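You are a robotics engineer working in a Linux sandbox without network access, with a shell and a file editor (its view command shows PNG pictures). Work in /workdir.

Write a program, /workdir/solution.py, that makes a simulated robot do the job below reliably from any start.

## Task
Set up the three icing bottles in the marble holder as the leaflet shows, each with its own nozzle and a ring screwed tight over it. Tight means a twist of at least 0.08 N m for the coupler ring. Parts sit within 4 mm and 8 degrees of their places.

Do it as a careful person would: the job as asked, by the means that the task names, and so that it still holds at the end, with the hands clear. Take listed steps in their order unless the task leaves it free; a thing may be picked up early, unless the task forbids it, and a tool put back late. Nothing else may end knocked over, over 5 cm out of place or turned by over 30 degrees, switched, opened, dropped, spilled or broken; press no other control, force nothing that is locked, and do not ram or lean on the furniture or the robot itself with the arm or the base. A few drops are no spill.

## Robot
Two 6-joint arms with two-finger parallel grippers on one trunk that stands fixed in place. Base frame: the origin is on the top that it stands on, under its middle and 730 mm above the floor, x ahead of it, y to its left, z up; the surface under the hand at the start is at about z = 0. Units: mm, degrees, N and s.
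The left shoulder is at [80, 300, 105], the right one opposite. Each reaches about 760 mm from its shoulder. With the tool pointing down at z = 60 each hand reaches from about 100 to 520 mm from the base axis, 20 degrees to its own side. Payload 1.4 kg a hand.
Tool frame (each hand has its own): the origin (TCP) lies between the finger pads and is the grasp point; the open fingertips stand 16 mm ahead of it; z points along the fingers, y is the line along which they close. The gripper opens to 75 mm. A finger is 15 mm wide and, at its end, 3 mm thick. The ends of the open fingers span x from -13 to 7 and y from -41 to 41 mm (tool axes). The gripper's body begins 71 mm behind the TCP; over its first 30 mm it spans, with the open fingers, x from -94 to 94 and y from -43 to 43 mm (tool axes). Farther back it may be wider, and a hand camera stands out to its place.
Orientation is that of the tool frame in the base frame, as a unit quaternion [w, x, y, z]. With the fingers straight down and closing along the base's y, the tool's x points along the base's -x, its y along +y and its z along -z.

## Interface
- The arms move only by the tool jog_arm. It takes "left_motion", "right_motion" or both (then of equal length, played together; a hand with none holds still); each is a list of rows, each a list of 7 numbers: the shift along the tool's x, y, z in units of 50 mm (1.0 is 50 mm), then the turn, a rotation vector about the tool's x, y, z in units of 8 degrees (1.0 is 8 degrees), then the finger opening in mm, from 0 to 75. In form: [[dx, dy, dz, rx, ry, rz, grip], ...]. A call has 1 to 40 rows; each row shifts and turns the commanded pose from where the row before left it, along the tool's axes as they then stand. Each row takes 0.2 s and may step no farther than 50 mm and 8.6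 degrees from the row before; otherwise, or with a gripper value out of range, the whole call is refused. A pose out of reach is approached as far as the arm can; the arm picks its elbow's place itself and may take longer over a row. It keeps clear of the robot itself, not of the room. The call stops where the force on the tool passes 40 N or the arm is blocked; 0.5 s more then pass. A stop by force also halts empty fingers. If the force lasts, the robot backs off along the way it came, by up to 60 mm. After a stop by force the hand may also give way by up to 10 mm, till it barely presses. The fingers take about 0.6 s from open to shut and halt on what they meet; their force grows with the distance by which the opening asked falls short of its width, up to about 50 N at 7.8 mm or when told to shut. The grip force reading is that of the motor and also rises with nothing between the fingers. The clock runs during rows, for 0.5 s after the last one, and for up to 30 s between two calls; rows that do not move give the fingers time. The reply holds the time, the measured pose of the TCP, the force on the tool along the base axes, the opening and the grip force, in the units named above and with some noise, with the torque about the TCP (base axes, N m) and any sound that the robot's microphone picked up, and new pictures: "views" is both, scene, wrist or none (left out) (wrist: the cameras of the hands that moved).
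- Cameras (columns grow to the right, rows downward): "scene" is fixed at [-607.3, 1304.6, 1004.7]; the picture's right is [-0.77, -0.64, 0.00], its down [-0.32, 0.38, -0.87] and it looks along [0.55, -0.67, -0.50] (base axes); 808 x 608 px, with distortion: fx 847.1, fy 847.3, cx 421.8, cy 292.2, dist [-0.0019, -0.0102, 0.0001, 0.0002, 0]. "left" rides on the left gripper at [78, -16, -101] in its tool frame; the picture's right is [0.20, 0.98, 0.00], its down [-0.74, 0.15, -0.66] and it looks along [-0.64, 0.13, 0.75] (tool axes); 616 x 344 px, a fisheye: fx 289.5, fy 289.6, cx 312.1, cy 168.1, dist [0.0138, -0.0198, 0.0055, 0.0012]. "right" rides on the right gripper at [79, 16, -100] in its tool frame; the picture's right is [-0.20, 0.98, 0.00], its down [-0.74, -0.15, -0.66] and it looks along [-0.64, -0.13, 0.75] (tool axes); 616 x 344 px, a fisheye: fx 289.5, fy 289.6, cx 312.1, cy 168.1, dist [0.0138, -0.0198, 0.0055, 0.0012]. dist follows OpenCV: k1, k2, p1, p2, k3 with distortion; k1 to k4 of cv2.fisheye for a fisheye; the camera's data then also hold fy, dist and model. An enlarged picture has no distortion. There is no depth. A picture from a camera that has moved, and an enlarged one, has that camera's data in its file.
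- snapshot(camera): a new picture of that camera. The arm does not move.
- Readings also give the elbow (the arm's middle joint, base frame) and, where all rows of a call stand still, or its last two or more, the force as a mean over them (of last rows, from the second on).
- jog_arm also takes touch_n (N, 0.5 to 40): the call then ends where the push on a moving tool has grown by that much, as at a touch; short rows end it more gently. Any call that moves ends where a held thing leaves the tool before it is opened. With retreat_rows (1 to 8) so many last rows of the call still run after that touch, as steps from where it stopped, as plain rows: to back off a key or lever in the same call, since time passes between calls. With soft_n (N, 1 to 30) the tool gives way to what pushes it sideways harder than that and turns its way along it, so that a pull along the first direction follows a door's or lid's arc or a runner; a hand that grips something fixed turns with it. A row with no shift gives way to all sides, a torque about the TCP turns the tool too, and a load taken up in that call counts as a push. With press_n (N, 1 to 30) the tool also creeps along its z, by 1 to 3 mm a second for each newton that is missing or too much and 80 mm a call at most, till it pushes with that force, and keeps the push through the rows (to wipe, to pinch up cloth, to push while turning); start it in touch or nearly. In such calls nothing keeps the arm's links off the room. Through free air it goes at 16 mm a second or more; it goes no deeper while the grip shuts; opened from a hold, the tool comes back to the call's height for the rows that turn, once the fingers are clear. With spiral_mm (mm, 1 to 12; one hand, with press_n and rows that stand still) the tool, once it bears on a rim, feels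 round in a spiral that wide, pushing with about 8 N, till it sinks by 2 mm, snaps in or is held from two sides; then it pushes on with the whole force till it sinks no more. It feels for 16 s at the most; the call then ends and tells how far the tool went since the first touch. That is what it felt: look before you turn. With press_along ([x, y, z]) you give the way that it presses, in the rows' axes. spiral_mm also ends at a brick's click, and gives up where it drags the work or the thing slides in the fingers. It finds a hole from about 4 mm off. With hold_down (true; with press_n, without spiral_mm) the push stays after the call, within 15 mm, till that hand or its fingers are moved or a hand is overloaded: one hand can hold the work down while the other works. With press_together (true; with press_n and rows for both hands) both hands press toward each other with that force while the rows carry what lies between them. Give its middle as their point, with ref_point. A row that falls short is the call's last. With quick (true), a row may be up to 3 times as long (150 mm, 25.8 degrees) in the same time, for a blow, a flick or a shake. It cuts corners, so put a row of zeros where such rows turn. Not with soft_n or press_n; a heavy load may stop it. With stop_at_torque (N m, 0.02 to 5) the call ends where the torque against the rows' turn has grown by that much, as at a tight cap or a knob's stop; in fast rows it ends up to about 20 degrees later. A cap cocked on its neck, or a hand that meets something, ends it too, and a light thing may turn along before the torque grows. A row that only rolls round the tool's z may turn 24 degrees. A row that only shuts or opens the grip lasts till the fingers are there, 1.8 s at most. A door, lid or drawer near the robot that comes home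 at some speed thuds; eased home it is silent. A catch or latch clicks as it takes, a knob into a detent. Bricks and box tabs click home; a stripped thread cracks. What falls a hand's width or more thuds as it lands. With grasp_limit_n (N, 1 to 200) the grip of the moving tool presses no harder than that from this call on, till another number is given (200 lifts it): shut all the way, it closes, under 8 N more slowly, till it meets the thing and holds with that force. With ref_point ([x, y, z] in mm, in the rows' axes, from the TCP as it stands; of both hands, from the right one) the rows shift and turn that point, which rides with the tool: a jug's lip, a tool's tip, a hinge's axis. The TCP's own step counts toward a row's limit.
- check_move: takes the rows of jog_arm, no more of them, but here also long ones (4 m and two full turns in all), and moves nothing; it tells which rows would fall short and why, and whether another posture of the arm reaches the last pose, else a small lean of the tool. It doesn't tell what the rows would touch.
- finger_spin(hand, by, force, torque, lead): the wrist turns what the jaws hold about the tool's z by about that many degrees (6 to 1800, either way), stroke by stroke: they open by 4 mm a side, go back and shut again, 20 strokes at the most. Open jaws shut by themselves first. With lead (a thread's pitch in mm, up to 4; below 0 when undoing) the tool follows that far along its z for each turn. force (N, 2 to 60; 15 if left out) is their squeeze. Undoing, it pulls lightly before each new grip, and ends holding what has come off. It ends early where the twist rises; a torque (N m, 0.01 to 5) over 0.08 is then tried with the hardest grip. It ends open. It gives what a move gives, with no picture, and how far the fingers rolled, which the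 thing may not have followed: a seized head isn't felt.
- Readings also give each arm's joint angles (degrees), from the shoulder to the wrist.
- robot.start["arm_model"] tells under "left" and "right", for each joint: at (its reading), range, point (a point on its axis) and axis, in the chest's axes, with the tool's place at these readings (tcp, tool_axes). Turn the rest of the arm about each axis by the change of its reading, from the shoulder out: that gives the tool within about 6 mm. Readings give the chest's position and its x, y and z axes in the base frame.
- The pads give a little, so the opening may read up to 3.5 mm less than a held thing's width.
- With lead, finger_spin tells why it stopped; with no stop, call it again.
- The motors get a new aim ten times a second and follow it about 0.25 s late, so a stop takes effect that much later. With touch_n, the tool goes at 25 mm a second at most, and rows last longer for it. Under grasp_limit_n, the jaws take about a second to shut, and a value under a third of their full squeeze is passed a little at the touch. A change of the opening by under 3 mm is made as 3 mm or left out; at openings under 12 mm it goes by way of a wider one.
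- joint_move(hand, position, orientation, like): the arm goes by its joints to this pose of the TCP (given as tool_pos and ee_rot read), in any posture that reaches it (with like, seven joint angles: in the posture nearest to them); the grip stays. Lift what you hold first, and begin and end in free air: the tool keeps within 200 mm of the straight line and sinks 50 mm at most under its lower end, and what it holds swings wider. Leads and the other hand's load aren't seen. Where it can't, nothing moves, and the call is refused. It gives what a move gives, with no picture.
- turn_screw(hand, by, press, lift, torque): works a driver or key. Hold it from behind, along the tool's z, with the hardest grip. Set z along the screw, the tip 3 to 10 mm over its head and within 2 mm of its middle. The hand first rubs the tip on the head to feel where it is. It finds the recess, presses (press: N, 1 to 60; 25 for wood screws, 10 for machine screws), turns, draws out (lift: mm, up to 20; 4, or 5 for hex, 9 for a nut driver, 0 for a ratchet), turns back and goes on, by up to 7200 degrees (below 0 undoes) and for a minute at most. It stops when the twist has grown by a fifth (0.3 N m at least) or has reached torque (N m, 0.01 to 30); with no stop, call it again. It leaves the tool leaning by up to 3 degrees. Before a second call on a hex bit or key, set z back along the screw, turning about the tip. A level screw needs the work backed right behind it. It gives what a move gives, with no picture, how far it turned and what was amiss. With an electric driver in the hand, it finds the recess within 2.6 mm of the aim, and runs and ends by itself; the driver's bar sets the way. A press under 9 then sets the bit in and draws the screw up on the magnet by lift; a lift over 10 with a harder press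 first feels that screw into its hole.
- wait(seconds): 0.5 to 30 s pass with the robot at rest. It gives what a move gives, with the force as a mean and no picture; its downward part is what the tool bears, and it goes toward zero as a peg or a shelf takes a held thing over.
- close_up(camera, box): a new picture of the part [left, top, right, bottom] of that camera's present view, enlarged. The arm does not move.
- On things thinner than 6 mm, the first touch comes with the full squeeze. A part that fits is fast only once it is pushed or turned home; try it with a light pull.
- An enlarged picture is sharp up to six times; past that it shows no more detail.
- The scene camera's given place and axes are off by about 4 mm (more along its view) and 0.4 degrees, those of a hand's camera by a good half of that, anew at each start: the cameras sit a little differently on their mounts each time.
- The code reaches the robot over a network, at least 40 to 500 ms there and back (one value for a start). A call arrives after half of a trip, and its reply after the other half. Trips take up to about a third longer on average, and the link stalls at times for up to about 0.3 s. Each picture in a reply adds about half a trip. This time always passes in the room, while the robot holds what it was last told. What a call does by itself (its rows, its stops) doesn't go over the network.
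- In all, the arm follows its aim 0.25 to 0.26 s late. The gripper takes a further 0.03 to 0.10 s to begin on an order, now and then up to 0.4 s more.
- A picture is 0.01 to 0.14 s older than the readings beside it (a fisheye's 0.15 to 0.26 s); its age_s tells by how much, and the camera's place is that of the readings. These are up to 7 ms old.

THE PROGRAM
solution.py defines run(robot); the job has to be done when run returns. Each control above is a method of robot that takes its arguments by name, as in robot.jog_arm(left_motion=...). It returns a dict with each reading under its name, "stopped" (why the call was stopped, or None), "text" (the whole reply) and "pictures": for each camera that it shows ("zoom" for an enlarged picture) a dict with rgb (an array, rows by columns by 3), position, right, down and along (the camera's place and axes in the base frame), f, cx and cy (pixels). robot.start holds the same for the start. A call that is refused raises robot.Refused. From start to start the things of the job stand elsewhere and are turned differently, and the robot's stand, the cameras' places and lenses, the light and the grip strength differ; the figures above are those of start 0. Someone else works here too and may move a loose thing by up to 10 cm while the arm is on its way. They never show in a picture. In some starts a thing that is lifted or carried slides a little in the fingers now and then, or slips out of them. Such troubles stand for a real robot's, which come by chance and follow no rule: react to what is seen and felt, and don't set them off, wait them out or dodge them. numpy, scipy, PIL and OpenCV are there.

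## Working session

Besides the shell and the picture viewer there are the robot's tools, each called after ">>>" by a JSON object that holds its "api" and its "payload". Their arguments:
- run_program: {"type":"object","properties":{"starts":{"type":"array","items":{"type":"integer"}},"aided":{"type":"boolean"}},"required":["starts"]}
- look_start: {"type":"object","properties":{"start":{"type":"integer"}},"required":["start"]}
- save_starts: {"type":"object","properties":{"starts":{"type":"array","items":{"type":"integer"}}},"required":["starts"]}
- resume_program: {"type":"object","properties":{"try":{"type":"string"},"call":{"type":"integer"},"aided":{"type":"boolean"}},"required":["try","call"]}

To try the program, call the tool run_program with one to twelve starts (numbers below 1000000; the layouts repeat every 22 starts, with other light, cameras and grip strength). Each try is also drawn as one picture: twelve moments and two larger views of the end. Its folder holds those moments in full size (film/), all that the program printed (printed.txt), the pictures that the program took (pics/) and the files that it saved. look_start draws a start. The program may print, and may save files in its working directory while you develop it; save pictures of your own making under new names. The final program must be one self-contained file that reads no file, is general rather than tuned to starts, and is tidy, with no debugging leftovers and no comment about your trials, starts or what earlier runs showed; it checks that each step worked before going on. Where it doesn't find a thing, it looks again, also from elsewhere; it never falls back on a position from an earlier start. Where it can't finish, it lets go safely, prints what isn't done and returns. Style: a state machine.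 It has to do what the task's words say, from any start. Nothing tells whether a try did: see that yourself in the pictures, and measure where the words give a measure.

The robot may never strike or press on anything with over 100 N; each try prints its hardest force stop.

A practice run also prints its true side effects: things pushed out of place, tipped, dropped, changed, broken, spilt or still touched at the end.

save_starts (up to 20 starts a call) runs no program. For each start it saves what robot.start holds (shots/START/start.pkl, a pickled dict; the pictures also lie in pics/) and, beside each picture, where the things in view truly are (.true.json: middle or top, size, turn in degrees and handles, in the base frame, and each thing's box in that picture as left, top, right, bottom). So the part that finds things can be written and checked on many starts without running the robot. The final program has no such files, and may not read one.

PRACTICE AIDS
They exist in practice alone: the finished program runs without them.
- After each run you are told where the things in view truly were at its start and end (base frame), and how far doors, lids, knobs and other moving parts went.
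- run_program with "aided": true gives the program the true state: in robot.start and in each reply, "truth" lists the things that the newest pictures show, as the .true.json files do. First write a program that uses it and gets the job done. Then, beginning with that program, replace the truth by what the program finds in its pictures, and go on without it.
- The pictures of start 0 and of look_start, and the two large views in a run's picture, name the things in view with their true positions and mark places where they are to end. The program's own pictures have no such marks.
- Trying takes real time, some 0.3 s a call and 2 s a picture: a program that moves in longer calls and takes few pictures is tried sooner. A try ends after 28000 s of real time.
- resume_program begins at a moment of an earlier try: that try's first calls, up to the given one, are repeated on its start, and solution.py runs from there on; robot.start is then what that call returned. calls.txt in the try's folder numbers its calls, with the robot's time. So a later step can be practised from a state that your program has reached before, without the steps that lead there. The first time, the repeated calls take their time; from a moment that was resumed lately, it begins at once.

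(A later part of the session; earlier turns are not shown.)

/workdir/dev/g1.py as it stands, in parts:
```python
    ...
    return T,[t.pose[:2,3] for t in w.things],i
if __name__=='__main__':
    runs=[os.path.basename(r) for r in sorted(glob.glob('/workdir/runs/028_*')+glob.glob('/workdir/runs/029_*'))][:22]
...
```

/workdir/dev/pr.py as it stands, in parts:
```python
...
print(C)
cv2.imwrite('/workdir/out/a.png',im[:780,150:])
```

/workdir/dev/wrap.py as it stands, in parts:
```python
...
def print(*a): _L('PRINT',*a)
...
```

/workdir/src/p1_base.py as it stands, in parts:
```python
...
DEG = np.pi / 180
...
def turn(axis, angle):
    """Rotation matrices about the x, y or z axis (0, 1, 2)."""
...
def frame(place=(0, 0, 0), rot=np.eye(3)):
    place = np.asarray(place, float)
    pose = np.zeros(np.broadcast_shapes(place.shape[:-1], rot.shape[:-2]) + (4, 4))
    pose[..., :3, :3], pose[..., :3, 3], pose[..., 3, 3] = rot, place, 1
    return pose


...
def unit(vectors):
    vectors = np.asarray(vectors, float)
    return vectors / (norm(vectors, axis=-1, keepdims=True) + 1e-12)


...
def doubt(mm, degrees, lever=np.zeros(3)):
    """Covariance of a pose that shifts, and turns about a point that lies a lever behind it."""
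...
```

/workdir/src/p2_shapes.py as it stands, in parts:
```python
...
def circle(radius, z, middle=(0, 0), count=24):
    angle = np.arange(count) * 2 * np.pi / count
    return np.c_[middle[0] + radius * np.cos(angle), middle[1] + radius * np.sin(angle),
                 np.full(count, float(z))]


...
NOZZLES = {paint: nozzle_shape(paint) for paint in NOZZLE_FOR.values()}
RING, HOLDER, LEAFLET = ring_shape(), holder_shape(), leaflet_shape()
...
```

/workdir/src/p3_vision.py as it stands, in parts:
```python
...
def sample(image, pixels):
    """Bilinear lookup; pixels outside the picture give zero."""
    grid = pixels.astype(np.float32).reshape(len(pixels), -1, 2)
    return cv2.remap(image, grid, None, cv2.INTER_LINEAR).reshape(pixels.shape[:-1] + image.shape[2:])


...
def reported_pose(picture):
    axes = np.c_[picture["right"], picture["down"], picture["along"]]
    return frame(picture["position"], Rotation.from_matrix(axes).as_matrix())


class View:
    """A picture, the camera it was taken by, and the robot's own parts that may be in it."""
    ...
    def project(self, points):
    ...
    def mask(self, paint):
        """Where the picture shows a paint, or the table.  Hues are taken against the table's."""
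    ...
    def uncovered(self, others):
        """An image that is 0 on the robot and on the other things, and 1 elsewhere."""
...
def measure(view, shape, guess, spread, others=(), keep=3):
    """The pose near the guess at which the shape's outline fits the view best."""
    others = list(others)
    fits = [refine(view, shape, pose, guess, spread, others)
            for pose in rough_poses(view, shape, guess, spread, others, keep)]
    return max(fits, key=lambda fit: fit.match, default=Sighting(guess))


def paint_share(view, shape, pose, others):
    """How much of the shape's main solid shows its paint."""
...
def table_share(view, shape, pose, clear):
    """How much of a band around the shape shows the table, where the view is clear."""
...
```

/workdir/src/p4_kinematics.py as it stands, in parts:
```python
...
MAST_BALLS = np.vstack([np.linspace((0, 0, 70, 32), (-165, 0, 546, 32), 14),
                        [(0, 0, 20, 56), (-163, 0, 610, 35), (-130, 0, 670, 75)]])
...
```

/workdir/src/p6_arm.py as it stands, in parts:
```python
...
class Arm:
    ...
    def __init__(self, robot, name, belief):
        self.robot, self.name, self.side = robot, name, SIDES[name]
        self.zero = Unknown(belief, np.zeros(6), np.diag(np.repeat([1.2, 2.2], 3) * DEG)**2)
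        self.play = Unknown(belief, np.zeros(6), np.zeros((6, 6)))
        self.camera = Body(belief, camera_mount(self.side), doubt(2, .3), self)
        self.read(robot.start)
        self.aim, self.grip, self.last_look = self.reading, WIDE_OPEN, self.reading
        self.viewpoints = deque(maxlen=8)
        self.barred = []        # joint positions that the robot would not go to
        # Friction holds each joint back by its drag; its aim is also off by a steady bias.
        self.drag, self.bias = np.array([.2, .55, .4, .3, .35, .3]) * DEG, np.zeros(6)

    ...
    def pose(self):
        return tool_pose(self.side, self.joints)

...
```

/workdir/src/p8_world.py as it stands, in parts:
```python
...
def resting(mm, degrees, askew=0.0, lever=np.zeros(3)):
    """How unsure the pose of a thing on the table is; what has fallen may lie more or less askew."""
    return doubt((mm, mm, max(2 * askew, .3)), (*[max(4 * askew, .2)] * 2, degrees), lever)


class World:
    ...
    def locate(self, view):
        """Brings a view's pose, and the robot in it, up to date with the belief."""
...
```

>>> {"api": "run_program", "payload": {"starts": [147,148,149,150,151,152,153,154,155,156,157]}}

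```text
start 147: the program ran to its end; ended at 1334 s after 572 calls; force stops 0; side effects: none; picture: runs/043_start147/film.png
truly, at the start (base frame, mm): marble bottle holder middle [566.0, -25.0, 19.0], turned 7.0 degrees; pink icing bottle middle [627.0, 218.0, 56.0], turned 120.0 degrees; silver star nozzle middle [92.0, 63.0, 21.0], turned 127.0 degrees; yellow icing bottle middle [764.0, 201.0, 56.0], turned 30.0 degrees; black round nozzle middle [330.0, 127.0, 21.0], turned -8.0 degrees; green icing bottle middle [759.0, 17.0, 56.0], turned -122.0 degrees; gold fluted nozzle middle [214.0, 77.0, 21.0], turned -139.0 degrees; coupler ring middle [510.0, 277.0, 9.0], turned 7.0 degrees; coupler ring middle [375.0, -72.0, 9.0], turned 12.0 degrees; coupler ring middle [393.0, 92.0, 9.0], turned -4.0 degrees; leaflet middle [628.0, -276.0, 133.0], turned -160.0 degrees
truly, at the end (base frame, mm): marble bottle holder middle [566.0, -25.0, 19.0], turned 7.0 degrees; pink icing bottle middle [477.0, -33.0, 66.0], turned 6.0 degrees; silver star nozzle middle [477.0, -33.0, 133.0], turned 44.0 degrees; yellow icing bottle middle [566.0, -21.0, 66.0], turned 4.0 degrees; black round nozzle middle [566.0, -21.0, 133.0], turned -50.0 degrees; green icing bottle middle [655.0, -10.0, 66.0], turned -176.0 degrees; gold fluted nozzle middle [655.0, -10.0, 133.0], turned -162.0 degrees; coupler ring middle [477.0, -33.0, 109.0], turned -23.0 degrees; coupler ring middle [566.0, -21.0, 109.0], turned -11.0 degrees; coupler ring middle [655.0, -10.0, 109.0], turned -24.0 degrees
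Setback in insert: the yellow bottle does not go down

start 148: the program ran to its end; ended at 821 s after 362 calls; force stops 0; side effects: none; picture: runs/043_start148/film.png
truly, at the start (base frame, mm): marble bottle holder middle [396.0, 218.0, 19.0], turned 178.0 degrees; pink icing bottle middle [330.0, 338.0, 56.0], turned -50.0 degrees; silver star nozzle middle [197.0, -131.0, 21.0], turned -175.0 degrees; yellow icing bottle middle [418.0, 330.0, 56.0], turned 169.0 degrees; black round nozzle middle [398.0, -230.0, 21.0], turned 91.0 degrees; green icing bottle middle [515.0, 398.0, 56.0], turned 68.0 degrees; gold fluted nozzle middle [494.0, 58.0, 21.0], turned -90.0 degrees; coupler ring middle [363.0, 69.0, 9.0], turned -176.0 degrees; coupler ring middle [222.0, -8.0, 9.0], turned 96.0 degrees; coupler ring middle [285.0, 48.0, 9.0], turned -27.0 degrees; leaflet middle [696.0, 208.0, 133.0], turned -91.0 degrees
truly, at the end (base frame, mm): marble bottle holder middle [396.0, 218.0, 19.0], turned 178.0 degrees; pink icing bottle middle [486.0, 210.0, 66.0], turned -95.0 degrees; silver star nozzle middle [486.0, 211.0, 133.0], turned -125.0 degrees; yellow icing bottle middle [396.0, 214.0, 66.0], turned 175.0 degrees; black round nozzle middle [396.0, 213.0, 133.0], turned 135.0 degrees; green icing bottle middle [306.0, 217.0, 66.0], turned 85.0 degrees; gold fluted nozzle middle [307.0, 217.0, 133.0], turned -82.0 degrees; coupler ring middle [396.0, 214.0, 109.0], turned -155.0 degrees; coupler ring middle [306.0, 217.0, 109.0], turned 145.0 degrees; coupler ring middle [486.0, 210.0, 109.0], turned -6.0 degrees

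start 149: the program ran to its end; ended at 984 s after 386 calls; force stops 0; side effects: none; picture: runs/043_start149/film.png
truly, at the start (base frame, mm): marble bottle holder middle [357.0, 174.0, 19.0], turned -6.0 degrees; pink icing bottle middle [519.0, 267.0, 56.0], turned 6.0 degrees; silver star nozzle middle [272.0, -49.0, 21.0], turned 100.0 degrees; yellow icing bottle middle [670.0, 201.0, 56.0], turned -107.0 degrees; black round nozzle middle [21.0, -117.0, 21.0], turned -48.0 degrees; green icing bottle middle [653.0, 419.0, 56.0], turned -132.0 degrees; gold fluted nozzle middle [171.0, -93.0, 21.0], turned -10.0 degrees; coupler ring middle [213.0, -343.0, 9.0], turned 106.0 degrees; coupler ring middle [334.0, -85.0, 9.0], turned 152.0 degrees; coupler ring middle [154.0, -191.0, 9.0], turned -108.0 degrees; leaflet middle [583.0, -97.0, 133.0], turned -132.0 degrees
truly, at the end (base frame, mm): marble bottle holder middle [357.0, 174.0, 19.0], turned -6.0 degrees; pink icing bottle middle [268.0, 188.0, 66.0], turned -10.0 degrees; silver star nozzle middle [268.0, 188.0, 133.0], turned 127.0 degrees; yellow icing bottle middle [357.0, 178.0, 66.0], turned -100.0 degrees; black round nozzle middle [358.0, 178.0, 133.0], turned 55.0 degrees; green icing bottle middle [446.0, 168.0, 66.0], turned 170.0 degrees; gold fluted nozzle middle [447.0, 168.0, 133.0], turned 35.0 degrees; coupler ring middle [268.0, 188.0, 109.0], turned -143.0 degrees; coupler ring middle [446.0, 168.0, 109.0], turned -176.0 degrees; coupler ring middle [357.0, 178.0, 109.0], turned -9.0 degrees

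start 150: the program ran to its end; ended at 875 s after 390 calls; force stops 0; side effects: none; picture: runs/043_start150/film.png
truly, at the start (base frame, mm): marble bottle holder middle [377.0, 233.0, 19.0], turned -98.0 degrees; pink icing bottle middle [263.0, 477.0, 56.0], turned 165.0 degrees; silver star nozzle middle [441.0, -236.0, 21.0], turned 164.0 degrees; yellow icing bottle middle [507.0, 515.0, 56.0], turned 135.0 degrees; black round nozzle middle [400.0, 41.0, 21.0], turned 11.0 degrees; green icing bottle middle [488.0, 189.0, 56.0], turned -163.0 degrees; gold fluted nozzle middle [526.0, -170.0, 21.0], turned -151.0 degrees; coupler ring middle [223.0, 9.0, 9.0], turned 7.0 degrees; coupler ring middle [357.0, -49.0, 9.0], turned -170.0 degrees; coupler ring middle [533.0, 43.0, 9.0], turned 118.0 degrees; leaflet middle [708.0, 315.0, 133.0], turned -95.0 degrees
truly, at the end (base frame, mm): marble bottle holder middle [378.0, 233.0, 19.0], turned -98.0 degrees; pink icing bottle middle [394.0, 322.0, 66.0], turned 79.0 degrees; silver star nozzle middle [393.0, 322.0, 133.0], turned -142.0 degrees; yellow icing bottle middle [381.0, 233.0, 66.0], turned 79.0 degrees; black round nozzle middle [381.0, 233.0, 133.0], turned 56.0 degrees; green icing bottle middle [369.0, 144.0, 66.0], turned 169.0 degrees; gold fluted nozzle middle [369.0, 144.0, 133.0], turned -130.0 degrees; coupler ring middle [394.0, 322.0, 109.0], turned 79.0 degrees; coupler ring middle [369.0, 144.0, 109.0], turned -145.0 degrees; coupler ring middle [381.0, 233.0, 109.0], turned 139.0 degrees

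start 151: the program ran to its end; ended at 5143 s after 2040 calls; force stops 0; side effects: none; picture: runs/043_start151/film.png
truly, at the start (base frame, mm): marble bottle holder middle [513.0, 95.0, 19.0], turned 45.0 degrees; pink icing bottle middle [489.0, 358.0, 56.0], turned -101.0 degrees; silver star nozzle middle [289.0, -114.0, 21.0], turned -80.0 degrees; yellow icing bottle middle [535.0, 258.0, 56.0], turned -5.0 degrees; black round nozzle middle [379.0, 201.0, 21.0], turned 97.0 degrees; green icing bottle middle [784.0, 366.0, 56.0], turned -8.0 degrees; gold fluted nozzle middle [254.0, -178.0, 21.0], turned 99.0 degrees; coupler ring middle [239.0, -59.0, 9.0], turned -74.0 degrees; coupler ring middle [143.0, -140.0, 9.0], turned -8.0 degrees; coupler ring middle [232.0, 66.0, 9.0], turned -77.0 degrees; leaflet middle [610.0, -102.0, 133.0], turned -139.0 degrees
truly, at the end (base frame, mm): marble bottle holder middle [513.0, 95.0, 19.0], turned 45.0 degrees; pink icing bottle middle [446.0, 34.0, 66.0], turned -137.0 degrees; silver star nozzle middle [418.0, 171.0, 10.0], turned -58.0 degrees; yellow icing bottle middle [510.0, 98.0, 66.0], turned -48.0 degrees; black round nozzle middle [510.0, 98.0, 133.0], turned 83.0 degrees; green icing bottle middle [573.0, 162.0, 66.0], turned -138.0 degrees; gold fluted nozzle middle [573.0, 162.0, 133.0], turned 162.0 degrees; coupler ring middle [573.0, 162.0, 109.0], turned -32.0 degrees; coupler ring middle [510.0, 98.0, 109.0], turned 27.0 degrees; coupler ring middle [446.0, 34.0, 109.0], turned 58.0 degrees
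Setback in carry: the left arm was stopped: stopped in row 8 (left hand): the held thing left the tool; the commanded pose is now the measured one
Setback in carry: the left arm does not reach its place
Setback in carry: the left arm does not reach its place
Setback in carry: the left arm does not reach its place
Setback in carry: the left arm does not reach its place
Setback in insert: the gold nozzle does not go down
Setback in carry: the left arm was stopped: stopped in row 7 (left hand): the held thing left the tool; the commanded pose is now the measured one
Setback in verify: the ring does not sit in its place
Setback in search: not found: ring
Setback in search: not found: ring
Setback in verify: the ring does not sit in its place
Setback in verify: the ring does not sit in its place
Setback in verify: the ring does not sit in its place
Setback in verify: the ring does not sit in its place
Setback in verify: the ring does not sit in its place
Setback in tighten: the ring on the pink bottle does not get tight
Setback in tighten: the ring on the pink bottle does not get tight
Setback in tighten: the ring on the pink bottle does not get tight
Setback in tighten: the ring on the pink bottle does not get tight
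Setback in tighten: the ring on the pink bottle does not get tight
Setback in tighten: the ring does not sit on the pink bottle
Setback in verify: the ring does not sit in its place
Setback in verify: the ring does not sit in its place
Setback in verify: the ring does not sit in its place
Setback in verify: the ring does not sit in its place
Setback in approach: the ring is not where it was
Setback in tighten: the ring on the pink bottle does not get tight
Setback in tighten: the ring on the pink bottle does not get tight
Setback in tighten: the ring on the pink bottle does not get tight
Setback in tighten: the ring does not sit on the pink bottle
Setback in approach: the ring is not where it was
Setback in verify: the ring does not sit in its place

start 152: the program ran to its end; ended at 1031 s after 424 calls; force stops 0; side effects: none; picture: runs/043_start152/film.png
truly, at the start (base frame, mm): marble bottle holder middle [327.0, 210.0, 19.0], turned -60.0 degrees; pink icing bottle middle [479.0, 433.0, 56.0], turned 22.0 degrees; silver star nozzle middle [404.0, -227.0, 21.0], turned -40.0 degrees; yellow icing bottle middle [408.0, 577.0, 56.0], turned -72.0 degrees; black round nozzle middle [397.0, 34.0, 21.0], turned 91.0 degrees; green icing bottle middle [384.0, 655.0, 56.0], turned -95.0 degrees; gold fluted nozzle middle [512.0, -174.0, 21.0], turned 128.0 degrees; coupler ring middle [440.0, -54.0, 9.0], turned 126.0 degrees; coupler ring middle [521.0, -18.0, 9.0], turned -21.0 degrees; coupler ring middle [260.0, 1.0, 9.0], turned 112.0 degrees
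truly, at the end (base frame, mm): marble bottle holder middle [327.0, 210.0, 19.0], turned -60.0 degrees; pink icing bottle middle [286.0, 290.0, 66.0], turned 27.0 degrees; silver star nozzle middle [286.0, 289.0, 133.0], turned 19.0 degrees; yellow icing bottle middle [331.0, 212.0, 66.0], turned -153.0 degrees; black round nozzle middle [331.0, 211.0, 133.0], turned 118.0 degrees; green icing bottle middle [375.0, 134.0, 66.0], turned -153.0 degrees; gold fluted nozzle middle [376.0, 133.0, 133.0], turned 168.0 degrees; coupler ring middle [331.0, 212.0, 109.0], turned 161.0 degrees; coupler ring middle [286.0, 290.0, 109.0], turned 5.0 degrees; coupler ring middle [375.0, 134.0, 109.0], turned 132.0 degrees
Setback in carry: the left arm was stopped: stopped in row 13 (left hand): the held thing left the tool; the commanded pose is now the measured one
Setback in carry: the left arm was stopped: stopped in row 4 (left hand): the held thing left the tool; the commanded pose is now the measured one

start 153: the program ran to its end; ended at 919 s after 405 calls; force stops 0; side effects: none; picture: runs/043_start153/film.png
truly, at the start (base frame, mm): marble bottle holder middle [412.0, -24.0, 19.0], turned -179.0 degrees; pink icing bottle middle [657.0, -99.0, 56.0], turned -100.0 degrees; silver star nozzle middle [293.0, 124.0, 21.0], turned 156.0 degrees; yellow icing bottle middle [783.0, -98.0, 56.0], turned 81.0 degrees; black round nozzle middle [382.0, 127.0, 21.0], turned 22.0 degrees; green icing bottle middle [492.0, -155.0, 56.0], turned -78.0 degrees; gold fluted nozzle middle [224.0, -130.0, 21.0], turned -153.0 degrees; coupler ring middle [177.0, 159.0, 9.0], turned 108.0 degrees; coupler ring middle [316.0, -160.0, 9.0], turned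 7.0 degrees; coupler ring middle [68.0, -159.0, 9.0], turned 169.0 degrees; leaflet middle [529.0, -326.0, 133.0], turned -172.0 degrees
truly, at the end (base frame, mm): marble bottle holder middle [412.0, -24.0, 19.0], turned -179.0 degrees; pink icing bottle middle [502.0, -26.0, 66.0], turned -92.0 degrees; silver star nozzle middle [502.0, -26.0, 133.0], turned 131.0 degrees; yellow icing bottle middle [412.0, -28.0, 66.0], turned 88.0 degrees; black round nozzle middle [412.0, -28.0, 133.0], turned -4.0 degrees; green icing bottle middle [322.0, -30.0, 66.0], turned -92.0 degrees; gold fluted nozzle middle [322.0, -30.0, 133.0], turned -157.0 degrees; coupler ring middle [502.0, -26.0, 109.0], turned 59.0 degrees; coupler ring middle [412.0, -28.0, 109.0], turned 13.0 degrees; coupler ring middle [322.0, -30.0, 109.0], turned -137.0 degrees; leaflet middle [529.0, -326.0, 133.0], turned -172.0 degrees

start 154: the program ran to its end; ended at 1041 s after 448 calls; force stops 0; side effects: none; picture: runs/043_start154/film.png
truly, at the start (base frame, mm): marble bottle holder middle [402.0, 199.0, 19.0], turned 83.0 degrees; pink icing bottle middle [437.0, 427.0, 56.0], turned 89.0 degrees; silver star nozzle middle [179.0, 89.0, 21.0], turned -159.0 degrees; yellow icing bottle middle [308.0, 479.0, 56.0], turned 177.0 degrees; black round nozzle middle [360.0, -147.0, 21.0], turned 172.0 degrees; green icing bottle middle [519.0, 168.0, 56.0], turned -110.0 degrees; gold fluted nozzle middle [352.0, -212.0, 21.0], turned -168.0 degrees; coupler ring middle [537.0, 255.0, 9.0], turned 123.0 degrees; coupler ring middle [593.0, -68.0, 9.0], turned 19.0 degrees; coupler ring middle [312.0, -2.0, 9.0], turned -138.0 degrees; leaflet middle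 [737.0, 292.0, 133.0], turned -89.0 degrees
truly, at the end (base frame, mm): marble bottle holder middle [402.0, 199.0, 19.0], turned 83.0 degrees; pink icing bottle middle [387.0, 110.0, 66.0], turned 79.0 degrees; silver star nozzle middle [387.0, 109.0, 133.0], turned -164.0 degrees; yellow icing bottle middle [398.0, 199.0, 66.0], turned 169.0 degrees; black round nozzle middle [398.0, 199.0, 133.0], turned -161.0 degrees; green icing bottle middle [409.0, 288.0, 66.0], turned -101.0 degrees; gold fluted nozzle middle [409.0, 289.0, 133.0], turned -117.0 degrees; coupler ring middle [398.0, 199.0, 109.0], turned 139.0 degrees; coupler ring middle [409.0, 288.0, 109.0], turned 28.0 degrees; coupler ring middle [387.0, 110.0, 109.0], turned 109.0 degrees
Setback in verify: the ring does not sit in its place

start 155: the program ran to its end; ended at 955 s after 411 calls; force stops 0; side effects: none; picture: runs/043_start155/film.png
truly, at the start (base frame, mm): marble bottle holder middle [355.0, 266.0, 19.0], turned -76.0 degrees; pink icing bottle middle [309.0, 466.0, 56.0], turned -125.0 degrees; silver star nozzle middle [266.0, -126.0, 21.0], turned 152.0 degrees; yellow icing bottle middle [581.0, 401.0, 56.0], turned -81.0 degrees; black round nozzle middle [421.0, -263.0, 21.0], turned 7.0 degrees; green icing bottle middle [515.0, 141.0, 56.0], turned -154.0 degrees; gold fluted nozzle middle [325.0, 24.0, 21.0], turned -12.0 degrees; coupler ring middle [571.0, -296.0, 9.0], turned -169.0 degrees; coupler ring middle [511.0, -86.0, 9.0], turned 136.0 degrees; coupler ring middle [441.0, -77.0, 9.0], turned -177.0 degrees; leaflet middle [685.0, 13.0, 133.0], turned -86.0 degrees
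truly, at the end (base frame, mm): marble bottle holder middle [355.0, 266.0, 19.0], turned -76.0 degrees; pink icing bottle middle [337.0, 354.0, 66.0], turned -170.0 degrees; silver star nozzle middle [337.0, 355.0, 133.0], turned -131.0 degrees; yellow icing bottle middle [358.0, 267.0, 66.0], turned -80.0 degrees; black round nozzle middle [359.0, 267.0, 133.0], turned 55.0 degrees; green icing bottle middle [379.0, 179.0, 66.0], turned -80.0 degrees; gold fluted nozzle middle [379.0, 179.0, 133.0], turned 14.0 degrees; coupler ring middle [337.0, 354.0, 109.0], turned -80.0 degrees; coupler ring middle [358.0, 267.0, 109.0], turned 175.0 degrees; coupler ring middle [379.0, 179.0, 109.0], turned -155.0 degrees

start 156: the program ran to its end; ended at 940 s after 429 calls; force stops 0; side effects: none; picture: runs/043_start156/film.png
truly, at the start (base frame, mm): marble bottle holder middle [340.0, 176.0, 19.0], turned 130.0 degrees; pink icing bottle middle [581.0, 294.0, 56.0], turned -16.0 degrees; silver star nozzle middle [135.0, -99.0, 21.0], turned -97.0 degrees; yellow icing bottle middle [521.0, 402.0, 56.0], turned 62.0 degrees; black round nozzle middle [247.0, 52.0, 21.0], turned -164.0 degrees; green icing bottle middle [751.0, 213.0, 56.0], turned 179.0 degrees; gold fluted nozzle middle [238.0, -64.0, 21.0], turned 52.0 degrees; coupler ring middle [350.0, 0.0, 9.0], turned 155.0 degrees; coupler ring middle [172.0, -54.0, 9.0], turned 114.0 degrees; coupler ring middle [350.0, -139.0, 9.0], turned 63.0 degrees; leaflet middle [506.0, -208.0, 133.0], turned -136.0 degrees
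truly, at the end (base frame, mm): marble bottle holder middle [340.0, 176.0, 19.0], turned 130.0 degrees; pink icing bottle middle [395.0, 104.0, 66.0], turned -143.0 degrees; silver star nozzle middle [395.0, 104.0, 133.0], turned -38.0 degrees; yellow icing bottle middle [337.0, 173.0, 66.0], turned 37.0 degrees; black round nozzle middle [336.0, 173.0, 133.0], turned -177.0 degrees; green icing bottle middle [279.0, 242.0, 66.0], turned 127.0 degrees; gold fluted nozzle middle [279.0, 241.0, 133.0], turned 98.0 degrees; coupler ring middle [395.0, 104.0, 109.0], turned 159.0 degrees; coupler ring middle [337.0, 173.0, 109.0], turned 157.0 degrees; coupler ring middle [279.0, 242.0, 109.0], turned 98.0 degrees; leaflet middle [506.0, -208.0, 133.0], turned -136.0 degrees
Setback in carry: the left arm was stopped: stopped in row 7 (left hand): the held thing left the tool; the commanded pose is now the measured one
Setback in approach: the black nozzle is not where it was
Setback in grasp: the left arm was stopped: stopped in row 6 (left hand): the held thing left the tool; the commanded pose is now the measured one

start 157: the program ran to its end; ended at 4339 s after 867 calls; force stops 0; side effects: none; picture: runs/043_start157/film.png
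truly, at the start (base frame, mm): marble bottle holder middle [298.0, 51.0, 19.0], turned -43.0 degrees; pink icing bottle middle [641.0, 208.0, 56.0], turned -136.0 degrees; silver star nozzle middle [128.0, 72.0, 21.0], turned -74.0 degrees; yellow icing bottle middle [434.0, 219.0, 56.0], turned 139.0 degrees; black round nozzle middle [182.0, 45.0, 21.0], turned -53.0 degrees; green icing bottle middle [476.0, 113.0, 56.0], turned 131.0 degrees; gold fluted nozzle middle [331.0, -150.0, 21.0], turned 138.0 degrees; coupler ring middle [88.0, -39.0, 9.0], turned 179.0 degrees; coupler ring middle [229.0, -133.0, 9.0], turned -119.0 degrees; coupler ring middle [244.0, -57.0, 9.0], turned -132.0 degrees; leaflet middle [602.0, -66.0, 133.0], turned -142.0 degrees
truly, at the end (base frame, mm): marble bottle holder middle [298.0, 51.0, 19.0], turned -43.0 degrees; pink icing bottle middle [641.0, 208.0, 56.0], turned -136.0 degrees; silver star nozzle middle [128.0, 72.0, 21.0], turned -74.0 degrees; yellow icing bottle middle [434.0, 219.0, 56.0], turned 139.0 degrees; black round nozzle middle [182.0, 45.0, 21.0], turned -53.0 degrees; green icing bottle middle [476.0, 113.0, 56.0], turned 131.0 degrees; gold fluted nozzle middle [331.0, -150.0, 21.0], turned 138.0 degrees; coupler ring middle [88.0, -39.0, 9.0], turned 179.0 degrees; coupler ring middle [229.0, -133.0, 9.0], turned -119.0 degrees; coupler ring middle [244.0, -57.0, 9.0], turned -132.0 degrees
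Setback in search: not found: ring, black nozzle, silver nozzle
Setback in search: not found: ring, black nozzle, silver nozzle
Setback in search: not found: ring, black nozzle, silver nozzle
Setback in search: not found: pink bottle, ring, black nozzle, silver nozzle
Setback in search: not found: black nozzle, silver nozzle
Setback in search: not found: black nozzle, silver nozzle
Setback in search: not found: black nozzle, silver nozzle
Setback in search: not found: black nozzle, silver nozzle
Setback in search: not found: black nozzle, silver nozzle
Setback in search: not found: black nozzle, silver nozzle
Setback in search: not found: black nozzle, silver nozzle
Setback in search: not found: black nozzle, silver nozzle
Setback in search: not found: silver nozzle
Setback in search: not found: silver nozzle
Setback in search: not found: silver nozzle
Setback in search: not found: silver nozzle
Not done, pink: the bottle is not in the holder, its nozzle is not on, its ring is not on
Not done, yellow: the bottle is not in the holder, its nozzle is not on, its ring is not on
Not done, green: the bottle is not in the holder, its nozzle is not on, its ring is not on
```

View /workdir/runs/043_start157/film.png

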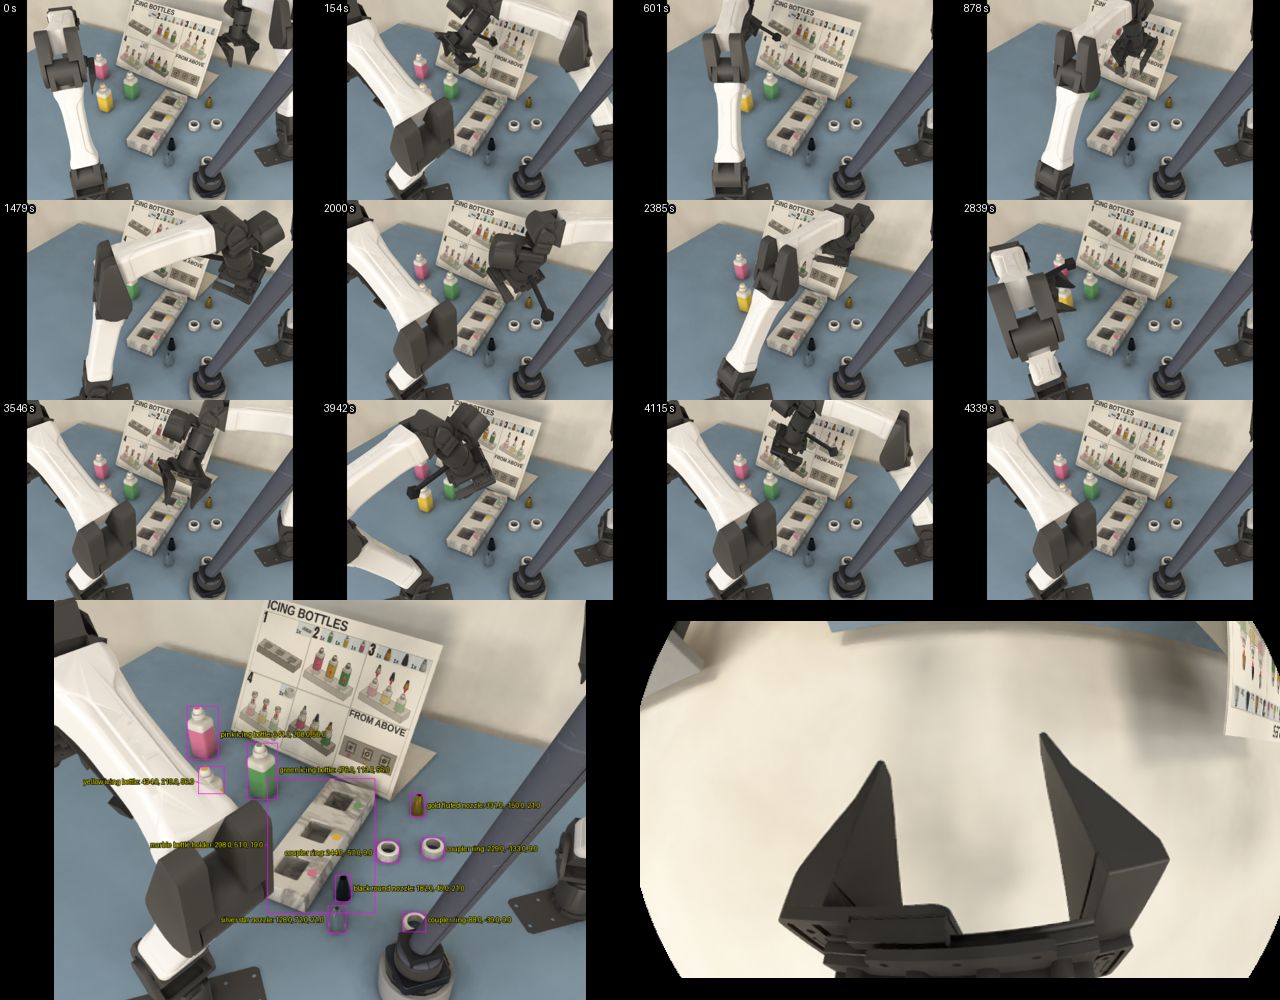

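View /workdir/runs/043_start151/film.png

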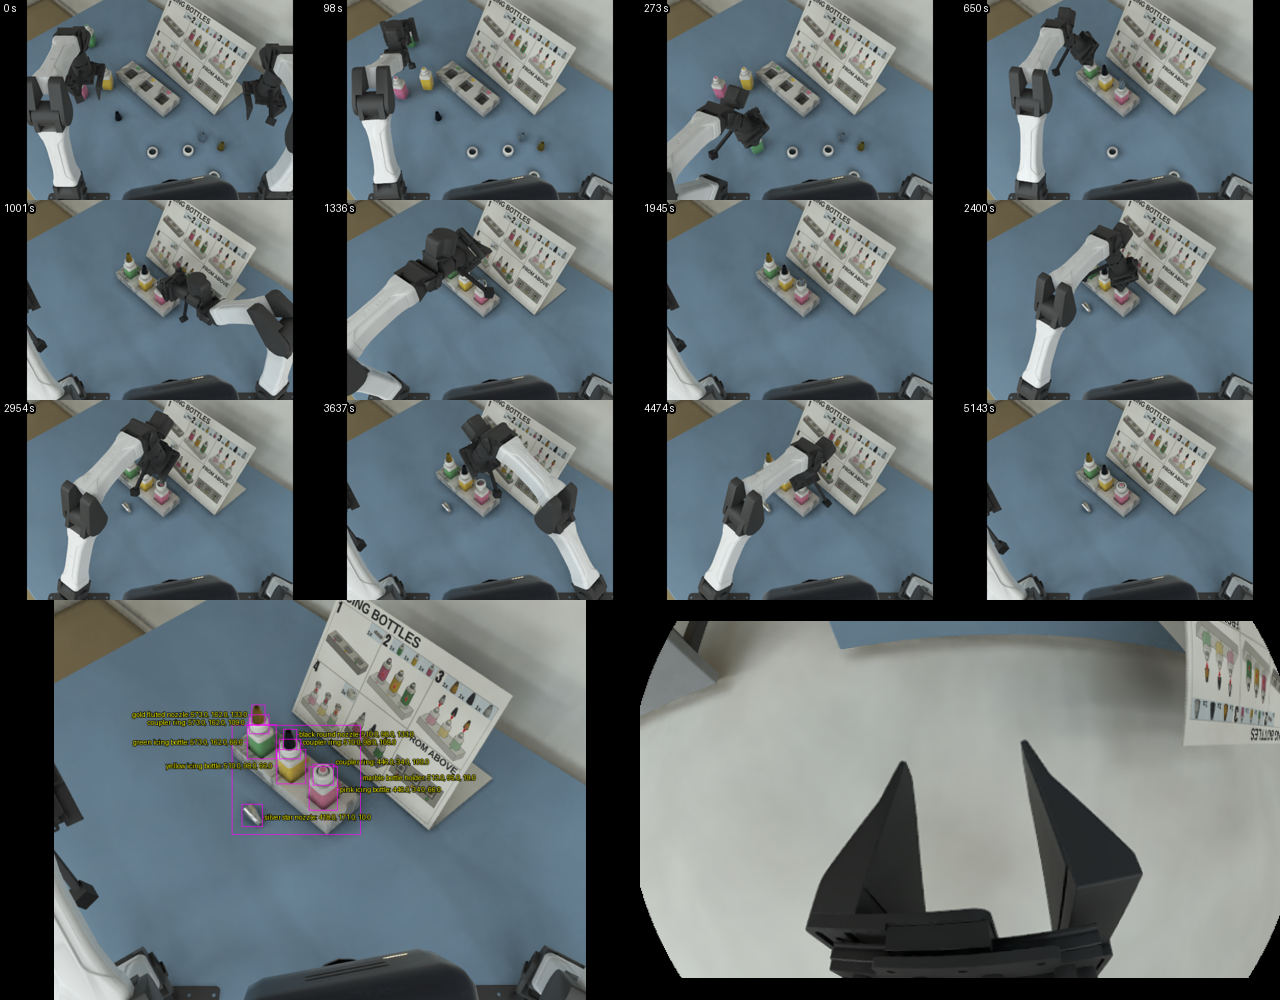

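```bash
cd /workdir && cp solution.py dev/final_043.py && sed -n 75,291p src/p3_vision.py
```

```text
    def edge_strength(self, pixels, normals, contrast, sigma):
        """How well the picture shows an edge of the given direction and contrast at the pixels."""
        if sigma not in self.slopes:
            smooth = blur(self.log, sigma) if sigma else self.log
            self.slopes[sigma] = [cv2.Sobel(smooth, cv2.CV_32F, *way) * (1 + sigma / 2) / 8
                                  for way in ((1, 0), (0, 1))]
        right, down = (sample(slope, pixels) for slope in self.slopes[sigma])
        nx, ny = normals.astype(np.float32).T[..., None, None]
        across, along = right * nx + down * ny, down * nx - right * ny
        expected = -np.einsum("nsc,nc->ns", across, contrast.astype(np.float32))
        total, sideways = (np.einsum("nsc,nsc->ns", v, v) for v in (across, along))
        unexpected = np.where(contrast.any(1), .25, 1.5)[:, None] * np.sqrt(total)
        return np.maximum(expected, unexpected) * (total / (total + 2 * sideways + 1e-9))**2

    def mask(self, paint):
        """Where the picture shows a paint, or the table.  Hues are taken against the table's."""
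        if not self.masks:
            red, green, blue = np.moveaxis(np.log(self.rgb + 8), -1, 0)
            warm, leafy, light = red - blue, green - (red + blue) / 2, (red + green + blue) / 3
            bluish = (warm < -.15) & (light > 3.9) & (np.abs(leafy) < .18)
            if bluish.mean() > .02:
                warm, leafy, light = (c - np.median(c[bluish]) for c in (warm, leafy, light))
            else:
                warm, light = warm + .4, light - np.median(light)
            grey = (warm > .2) & (warm < .8) & (np.abs(leafy + .04) < .13)
            self.masks = {
                "table": (np.abs(warm) < .2) & (np.abs(leafy) < .07) & (light > -.7),
                "pink": (leafy < -.19) & (warm > .4),
                "yellow": (warm > .9) & (leafy > .05) & (red > green - .1),
                "gold": (warm > .65) & (leafy > .02) & (red > green - .1),
                "green": (leafy > .16) & (green > red + .12),
                "black": light < -.8,
                "white": grey & (light > -.25),
                "marble": grey,
                "silver": (light > -.9) & ((warm < .75) | (leafy < 0)),
                "detail": np.clip(norm(blur(self.log, .7) - blur(self.log, 2.2), axis=-1) * 40 - .6, 0, 1)}
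            self.masks["paper"] = ~self.masks["table"]
        return self.masks[paint].astype(np.float32)

    def plan(self, image, z):
        """The image laid out on the table's map, as if all it shows were at this height."""
        points = np.dstack([MAP_XY, np.full(MAP_XY.shape[:2], float(z))])
        pixels = self.project(points)
        return sample(image, pixels) * (self.within(pixels) & (unit(self.eye - points)[..., 2] > .2))

    def uncovered(self, others):
        """An image that is 0 on the robot and on the other things, and 1 elsewhere."""
        image = np.ones(self.rgb.shape[:2], np.float32)
        ball = unit(corners(*[(-1, -.4, .4, 1)] * 3))
        bodies = [row[:3] + row[3] * ball for row in self.balls if norm(row[:3] - self.eye) > row[3]]
        bodies += [apply(pose, solid.points + 4 * unit(solid.points - solid.points.mean(0)))
                   for shape, pose in self.shapes + others for solid in shape.solids]
        for points in bodies:
            if (unit(points - self.eye) @ self.pose[:3, 2]).mean() > .25:
                cv2.fillConvexPoly(image, cv2.convexHull(self.project(points).astype(np.int32)), 0)
        return image


@dataclass
class Sighting:
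    pose: np.ndarray
    match: float = 0.0      # share of the outline in view that lies on edges of the picture
    shown: float = 0.0      # share of the outline that is in view
    information: np.ndarray = None
    paint: float = 0.0      # share of the thing that shows its colour
    surprise: float = 0.0   # by how many standard deviations it is off the expected pose


class Outline:
    """A shape's visible outline at a pose, in a view."""

    def __init__(self, view, shape, pose, others, most=400):
        edges = shape.outline(pose, view.eye)
        clear = view.sees(apply(pose, edges[:, 0]), others)
        edges = edges[clear][::clear.sum() // most + 1]
        self.shown, self.count = clear.sum() / max(len(clear), 1), len(edges)
        points = apply(pose, edges[:, 0])
        # White stands out from the table; against the room behind it may as well look dark.
        pale = (edges[:, 5] == CONTRAST["white"]).all(1) & (unit(points - view.eye)[:, 2] > -.3)
        self.contrast = edges[:, 5] * ~pale[:, None]
        self.pixels = view.project(points)
        shift = np.stack([view.project(points + .01 * axis) - self.pixels for axis in np.eye(3)], -1) * 100
        along, outward = (np.einsum("npk,nk->np", shift, edges[:, k] @ pose[:3, :3].T) for k in (1, 2))
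        self.weight = np.minimum(norm(along, axis=1) * view.pixel_size(pose[:3, 3]), 1)
        self.normals = unit(along[:, ::-1] * (1, -1))
        self.normals *= np.where((self.normals * outward).sum(1) < 0, -1, 1)[:, None]
        # How each pixel moves with a small step of the pose.
        self.motion = np.concatenate([shift, np.cross((points - pose[:3, 3])[:, None], shift)], -1)

    def across(self, distances):
        return self.pixels[:, None] + self.normals[:, None] * distances[..., None]

    def match(self, strength):
        return self.weight @ np.tanh(strength / .02) / self.weight.sum()


def rough_poses(view, shape, guess, spread, others, keep):
    """Slides the outline over the picture, for a number of poses drawn around the guess."""
    outline = Outline(view, shape, guess, others, 90)
    if outline.count < 8:
        return []
    slide = outline.motion.mean(0)
    scatter = slide @ spread @ slide.T + np.eye(2)
    gain = spread @ slide.T @ inv(scatter)
    reach = min(2.5 * np.sqrt(np.linalg.eigvalsh(scatter)[-1]), 120)
    step = max(2, int(np.ceil(reach / 18)))
    ticks = np.arange(-(reach // step), reach // step + 1) * step
    shifts = np.stack(np.meshgrid(ticks, ticks), -1).reshape(-1, 2)
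    unlikely = ((shifts @ inv(scatter)) * shifts).sum(1)
    shifts, unlikely = shifts[unlikely < 8], unlikely[unlikely < 8]
    draws = np.random.default_rng(0).multivariate_normal(np.zeros(6), spread, 40)
    draws = np.vstack([np.zeros(6), draws - draws @ slide.T @ gain.T])
    change = np.einsum("np,npk,dk->dn", outline.normals, outline.motion, draws)
    tried, found = [], []
    for draw, moved in zip(draws, change):
        if any(np.std(moved - other) < .55 * step for other in tried):
            continue
        tried.append(moved)
        variant = Outline(view, shape, nudged(guess, draw), others, 90)
        if variant.count >= 8:
            strength = view.edge_strength(variant.pixels[:, None] + shifts, variant.normals,
                                          variant.contrast, .6 * step)
            score = variant.match(strength / 2) - .008 * unlikely
            found.append((score.max(), nudged(guess, draw + gain @ shifts[score.argmax()])))
    return [pose for _, pose in sorted(found, key=lambda item: -item[0])[:keep]]


def refine(view, shape, pose, guess, spread, others):
    """Pulls the outline onto the picture's edges, with the guess as a prior."""
    prior, window = inv(spread), np.arange(-2.5, 2.6, .5)
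    for reach in (5, 4, 3, 2, 2, 1.5, 1.5):
        outline = Outline(view, shape, pose, others)
        if outline.count < 8:
            return Sighting(guess)
        steps = np.arange(-2 * reach, 2 * reach + .1, .5)
        strength = view.edge_strength(outline.across(steps), outline.normals, outline.contrast, 0)
        best = (strength * np.exp(-.5 * (steps / reach)**2)).argmax(1)
        miss = steps[best]
        for _ in range(2):
            colours = sample(view.rgb, outline.across(miss[:, None] + window))
            jump = (colours[:, 8] - colours[:, 2])[:, None]
            slope = np.maximum((np.diff(colours, axis=1) * jump).sum(-1), 0)**2 + 1e-9
            miss = miss + slope @ (window[1:] - .25) / slope.sum(1)
        weight = outline.weight * np.tanh(strength[np.arange(len(best)), best] / .02)**2
        weight = 2 * weight / (1 + (miss / (.35 * reach))**2)
        rows = np.einsum("np,npk->nk", outline.normals, outline.motion)
        # Blur can move all edges outward or inward alike; that says nothing of the pose.
        weighted = rows.T * weight - np.outer(rows.T @ weight, weight) / (weight.sum() + 8)
        information = weighted @ rows
        pull = weighted @ miss - prior @ offset(pose, guess)
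        pose = nudged(pose, np.linalg.solve(information + prior, pull))
    on_edge = strength[np.arange(len(best)), best] * (np.abs(miss) < 1.3)
    return Sighting(pose, outline.match(on_edge), outline.shown, information)


def measure(view, shape, guess, spread, others=(), keep=3):
    """The pose near the guess at which the shape's outline fits the view best."""
    others = list(others)
    fits = [refine(view, shape, pose, guess, spread, others)
            for pose in rough_poses(view, shape, guess, spread, others, keep)]
    return max(fits, key=lambda fit: fit.match, default=Sighting(guess))


def paint_share(view, shape, pose, others):
    """How much of the shape's main solid shows its paint."""
    main, *rest = shape.solids
    points = .8 * shape.edges[shape.owner == 0, 0][::3] + .2 * main.points.mean(0)
    for solid in rest:
        points = points[~solid.hides(apply(inv(pose), view.eye), points, 0)]
    points = apply(pose, points)[view.sees(apply(pose, points), others)]
    return sample(view.mask(main.paint), view.project(points)).mean() if len(points) > 8 else 1.0


def table_share(view, shape, pose, clear):
    """How much of a band around the shape shows the table, where the view is clear."""
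    pixels, size = view.project(apply(pose, shape.points)), view.pixel_size(pose[:3, 3])
    sides = ConvexHull(pixels, qhull_options="QJ").equations
    ticks = np.linspace(pixels.min(0) - 18 / size, pixels.max(0) + 18 / size, 30)
    grid = np.stack(np.meshgrid(*ticks.T), -1)
    gap = (grid @ sides[:, :2].T + sides[:, 2]).max(-1) * size
    band = ((gap > 5) & (gap < 18)) * (1.03 - sample(1 - clear, grid))
    return (sample(view.mask("table"), grid) * band).sum() / (band.sum() + 1e-6)


def peaks(plan, size, floor, most):
    """Places on the map where a patch of about this size stands out, the strongest first."""
    sigma = size / MAP_CELL / 3
    relief = blur(plan, sigma) - blur(plan, 2.5 * sigma)
    window = np.ones((2 * int(2 * sigma) + 1,) * 2, np.uint8)
    top = (relief == cv2.dilate(relief, window)) & (relief > floor)
    return MAP_XY[top][np.argsort(-relief[top])[:most]]


def spot_poses(view, shape, slack):
    """Poses on the table at which the shape's coloured spots fall on such spots of the view."""
    model = np.array([complex(*point[:2]) for _, point in shape.spots])
    seen = [peaks(view.plan(view.mask(paint), point[2]), 18, .08, 14) @ (1, 1j)
            for paint, point in shape.spots]
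    found = {}
    for i, j in itertools.combinations(range(len(model)), 2):
        for a, b in itertools.product(seen[i], seen[j]):
            spin = (b - a) / (model[j] - model[i])
            if abs(abs(spin) - 1) * abs(model[j] - model[i]) > slack:
                continue
            expected = a + spin * (model - model[i])
            nearest = np.array([min(places, key=lambda p: abs(p - at), default=np.inf)
                                for places, at in zip(seen, expected)])
            hit = np.abs(nearest - expected) < slack
            ours, theirs = model[hit], nearest[hit]
            angle = np.angle(np.vdot(ours - ours.mean(), theirs - theirs.mean()))
            origins = theirs - ours * np.exp(1j * angle)
            if 2 * hit.sum() >= len(model):
                pose = frame((origins.mean().real, origins.mean().imag, 0), turn(2, angle))
                found[tuple(theirs)] = (origins.std() / slack - hit.sum(), pose)
    return [pose for _, pose in sorted(found.values(), key=lambda item: item[0])[:4]]
```

```bash
cd /workdir/dev && export OMP_NUM_THREADS=1 && cat > h1.py <<'EOF'
from load import *
import json
def views(run,p,dmax=330,step=1):
    for f in sorted(glob.glob(f'/workdir/runs/{run}/pics/*t.json'),key=lambda f:int(f.split('/')[-1].split('_')[0]))[::step]:
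        j=json.load(open(f));r=p-np.array(j['position']);u=unit(r)
        if norm(r)<dmax and u@j['along']>.7 and -.42<u@j['down']<-.1:
            j['rgb']=cv2.imread(f[:-4]+'png')[...,::-1]
            class C: pose=reported_pose(j)
            yield f.split('/')[-1][:-5],View(C,j),j
if __name__=='__main__':
  tiles=[]
  for n,v,j in itertools.islice(views('043_start157',np.array([155,58,20.])),0,24,2):
    B,S=frame((182,45,0)),frame((128,72,0))
    s=measure(v,NOZZLES['black'],B,doubt(15,2))
    v.locate(frame(B[:3,3]-s.pose[:3,3])@v.pose,[],MAST_BALLS)
    H=[(HOLDER,frame((298,51,0),turn(2,-43*DEG)))]
    o=n
    for name,T in (('black',B),('silver',S)):
        s=measure(v,NOZZLES[name],T,resting(4,2),H)
        o+=' %s m%.2f p%.2f t%.2f'%(name,s.match,paint_share(v,NOZZLES[name],s.pose,H),table_share(v,NOZZLES[name],s.pose,v.uncovered(H)))
    red, green, blue = np.moveaxis(np.log(v.rgb + 8), -1, 0)
    F=np.dstack([red - blue, green - (red + blue) / 2, (red + green + blue) / 3])
    bl=(F[...,0]<-.15)&(F[...,2]>3.9)&(np.abs(F[...,1])<.18)
    print(o,'bluish %.2f'%bl.mean(),np.median(F[bl],0),'near',np.median(sample(F,v.project(circle(25,0,(128,72)))),0))
    if len(tiles)<4: tiles.append(np.hstack([j['rgb'],np.repeat(v.mask('table')[...,None]*255,3,2).astype(np.uint8)]))
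  cv2.imwrite('/workdir/out/a.png',cv2.resize(np.vstack(tiles)[...,::-1],None,fx=.8,fy=.8,interpolation=cv2.INTER_AREA))
EOF
python h1.py
```

```text
023_left black m0.89 p0.96 t0.00 silver m0.68 p1.00 t0.00 bluish 0.00 [-0.15  0.02  4.71] near [-0.11  0.01  4.81]
392_left black m0.86 p1.00 t0.00 silver m0.65 p1.00 t0.00 bluish 0.00 [-0.15  0.02  4.69] near [-0.12  0.01  4.77]
406_right black m0.97 p1.00 t0.00 silver m0.81 p1.00 t0.00 bluish 0.00 [-0.15  0.04  4.3 ] near [-0.1   0.02  4.82]
425_right black m0.88 p1.00 t0.00 silver m0.68 p1.00 t0.00 bluish 0.00 [-0.15  0.03  4.81] near [-0.12  0.03  4.76]
499_right black m0.98 p1.00 t0.00 silver m0.76 p1.00 t0.00 bluish 0.00 [-0.15  0.03  4.64] near [-0.1   0.03  4.85]
533_right black m0.81 p1.00 t0.00 silver m0.72 p1.00 t0.00 bluish 0.00 [-0.15  0.03  4.89] near [-0.12  0.03  4.85]
572_left black m0.82 p0.77 t0.00 silver m0.82 p1.00 t0.00 bluish 0.00 [-0.15  0.01  4.81] near [-0.12  0.01  4.78]
595_right black m0.72 p0.76 t0.00 silver m0.54 p0.98 t0.00 bluish 0.00 [-0.15  0.03  4.83] near [-0.12  0.03  4.82]
645_left black m0.69 p0.97 t0.00 silver m0.58 p1.00 t0.00 bluish 0.00 [-0.15  0.02  4.83] near [-0.11  0.01  4.83]
773_right black m0.92 p0.97 t0.00 silver m0.79 p0.94 t0.00 bluish 0.00 [-0.15  0.03  4.88] near [-0.12  0.03  4.8 ]
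789_left black m0.71 p0.81 t0.00 silver m0.63 p0.95 t0.00 bluish 0.00 [-0.15  0.01  4.08] near [-0.12  0.01  4.84]
800_left black m0.90 p0.98 t0.00 silver m0.72 p1.00 t0.00 bluish 0.00 [-0.15  0.01  4.83] near [-0.12  0.01  4.78]
```

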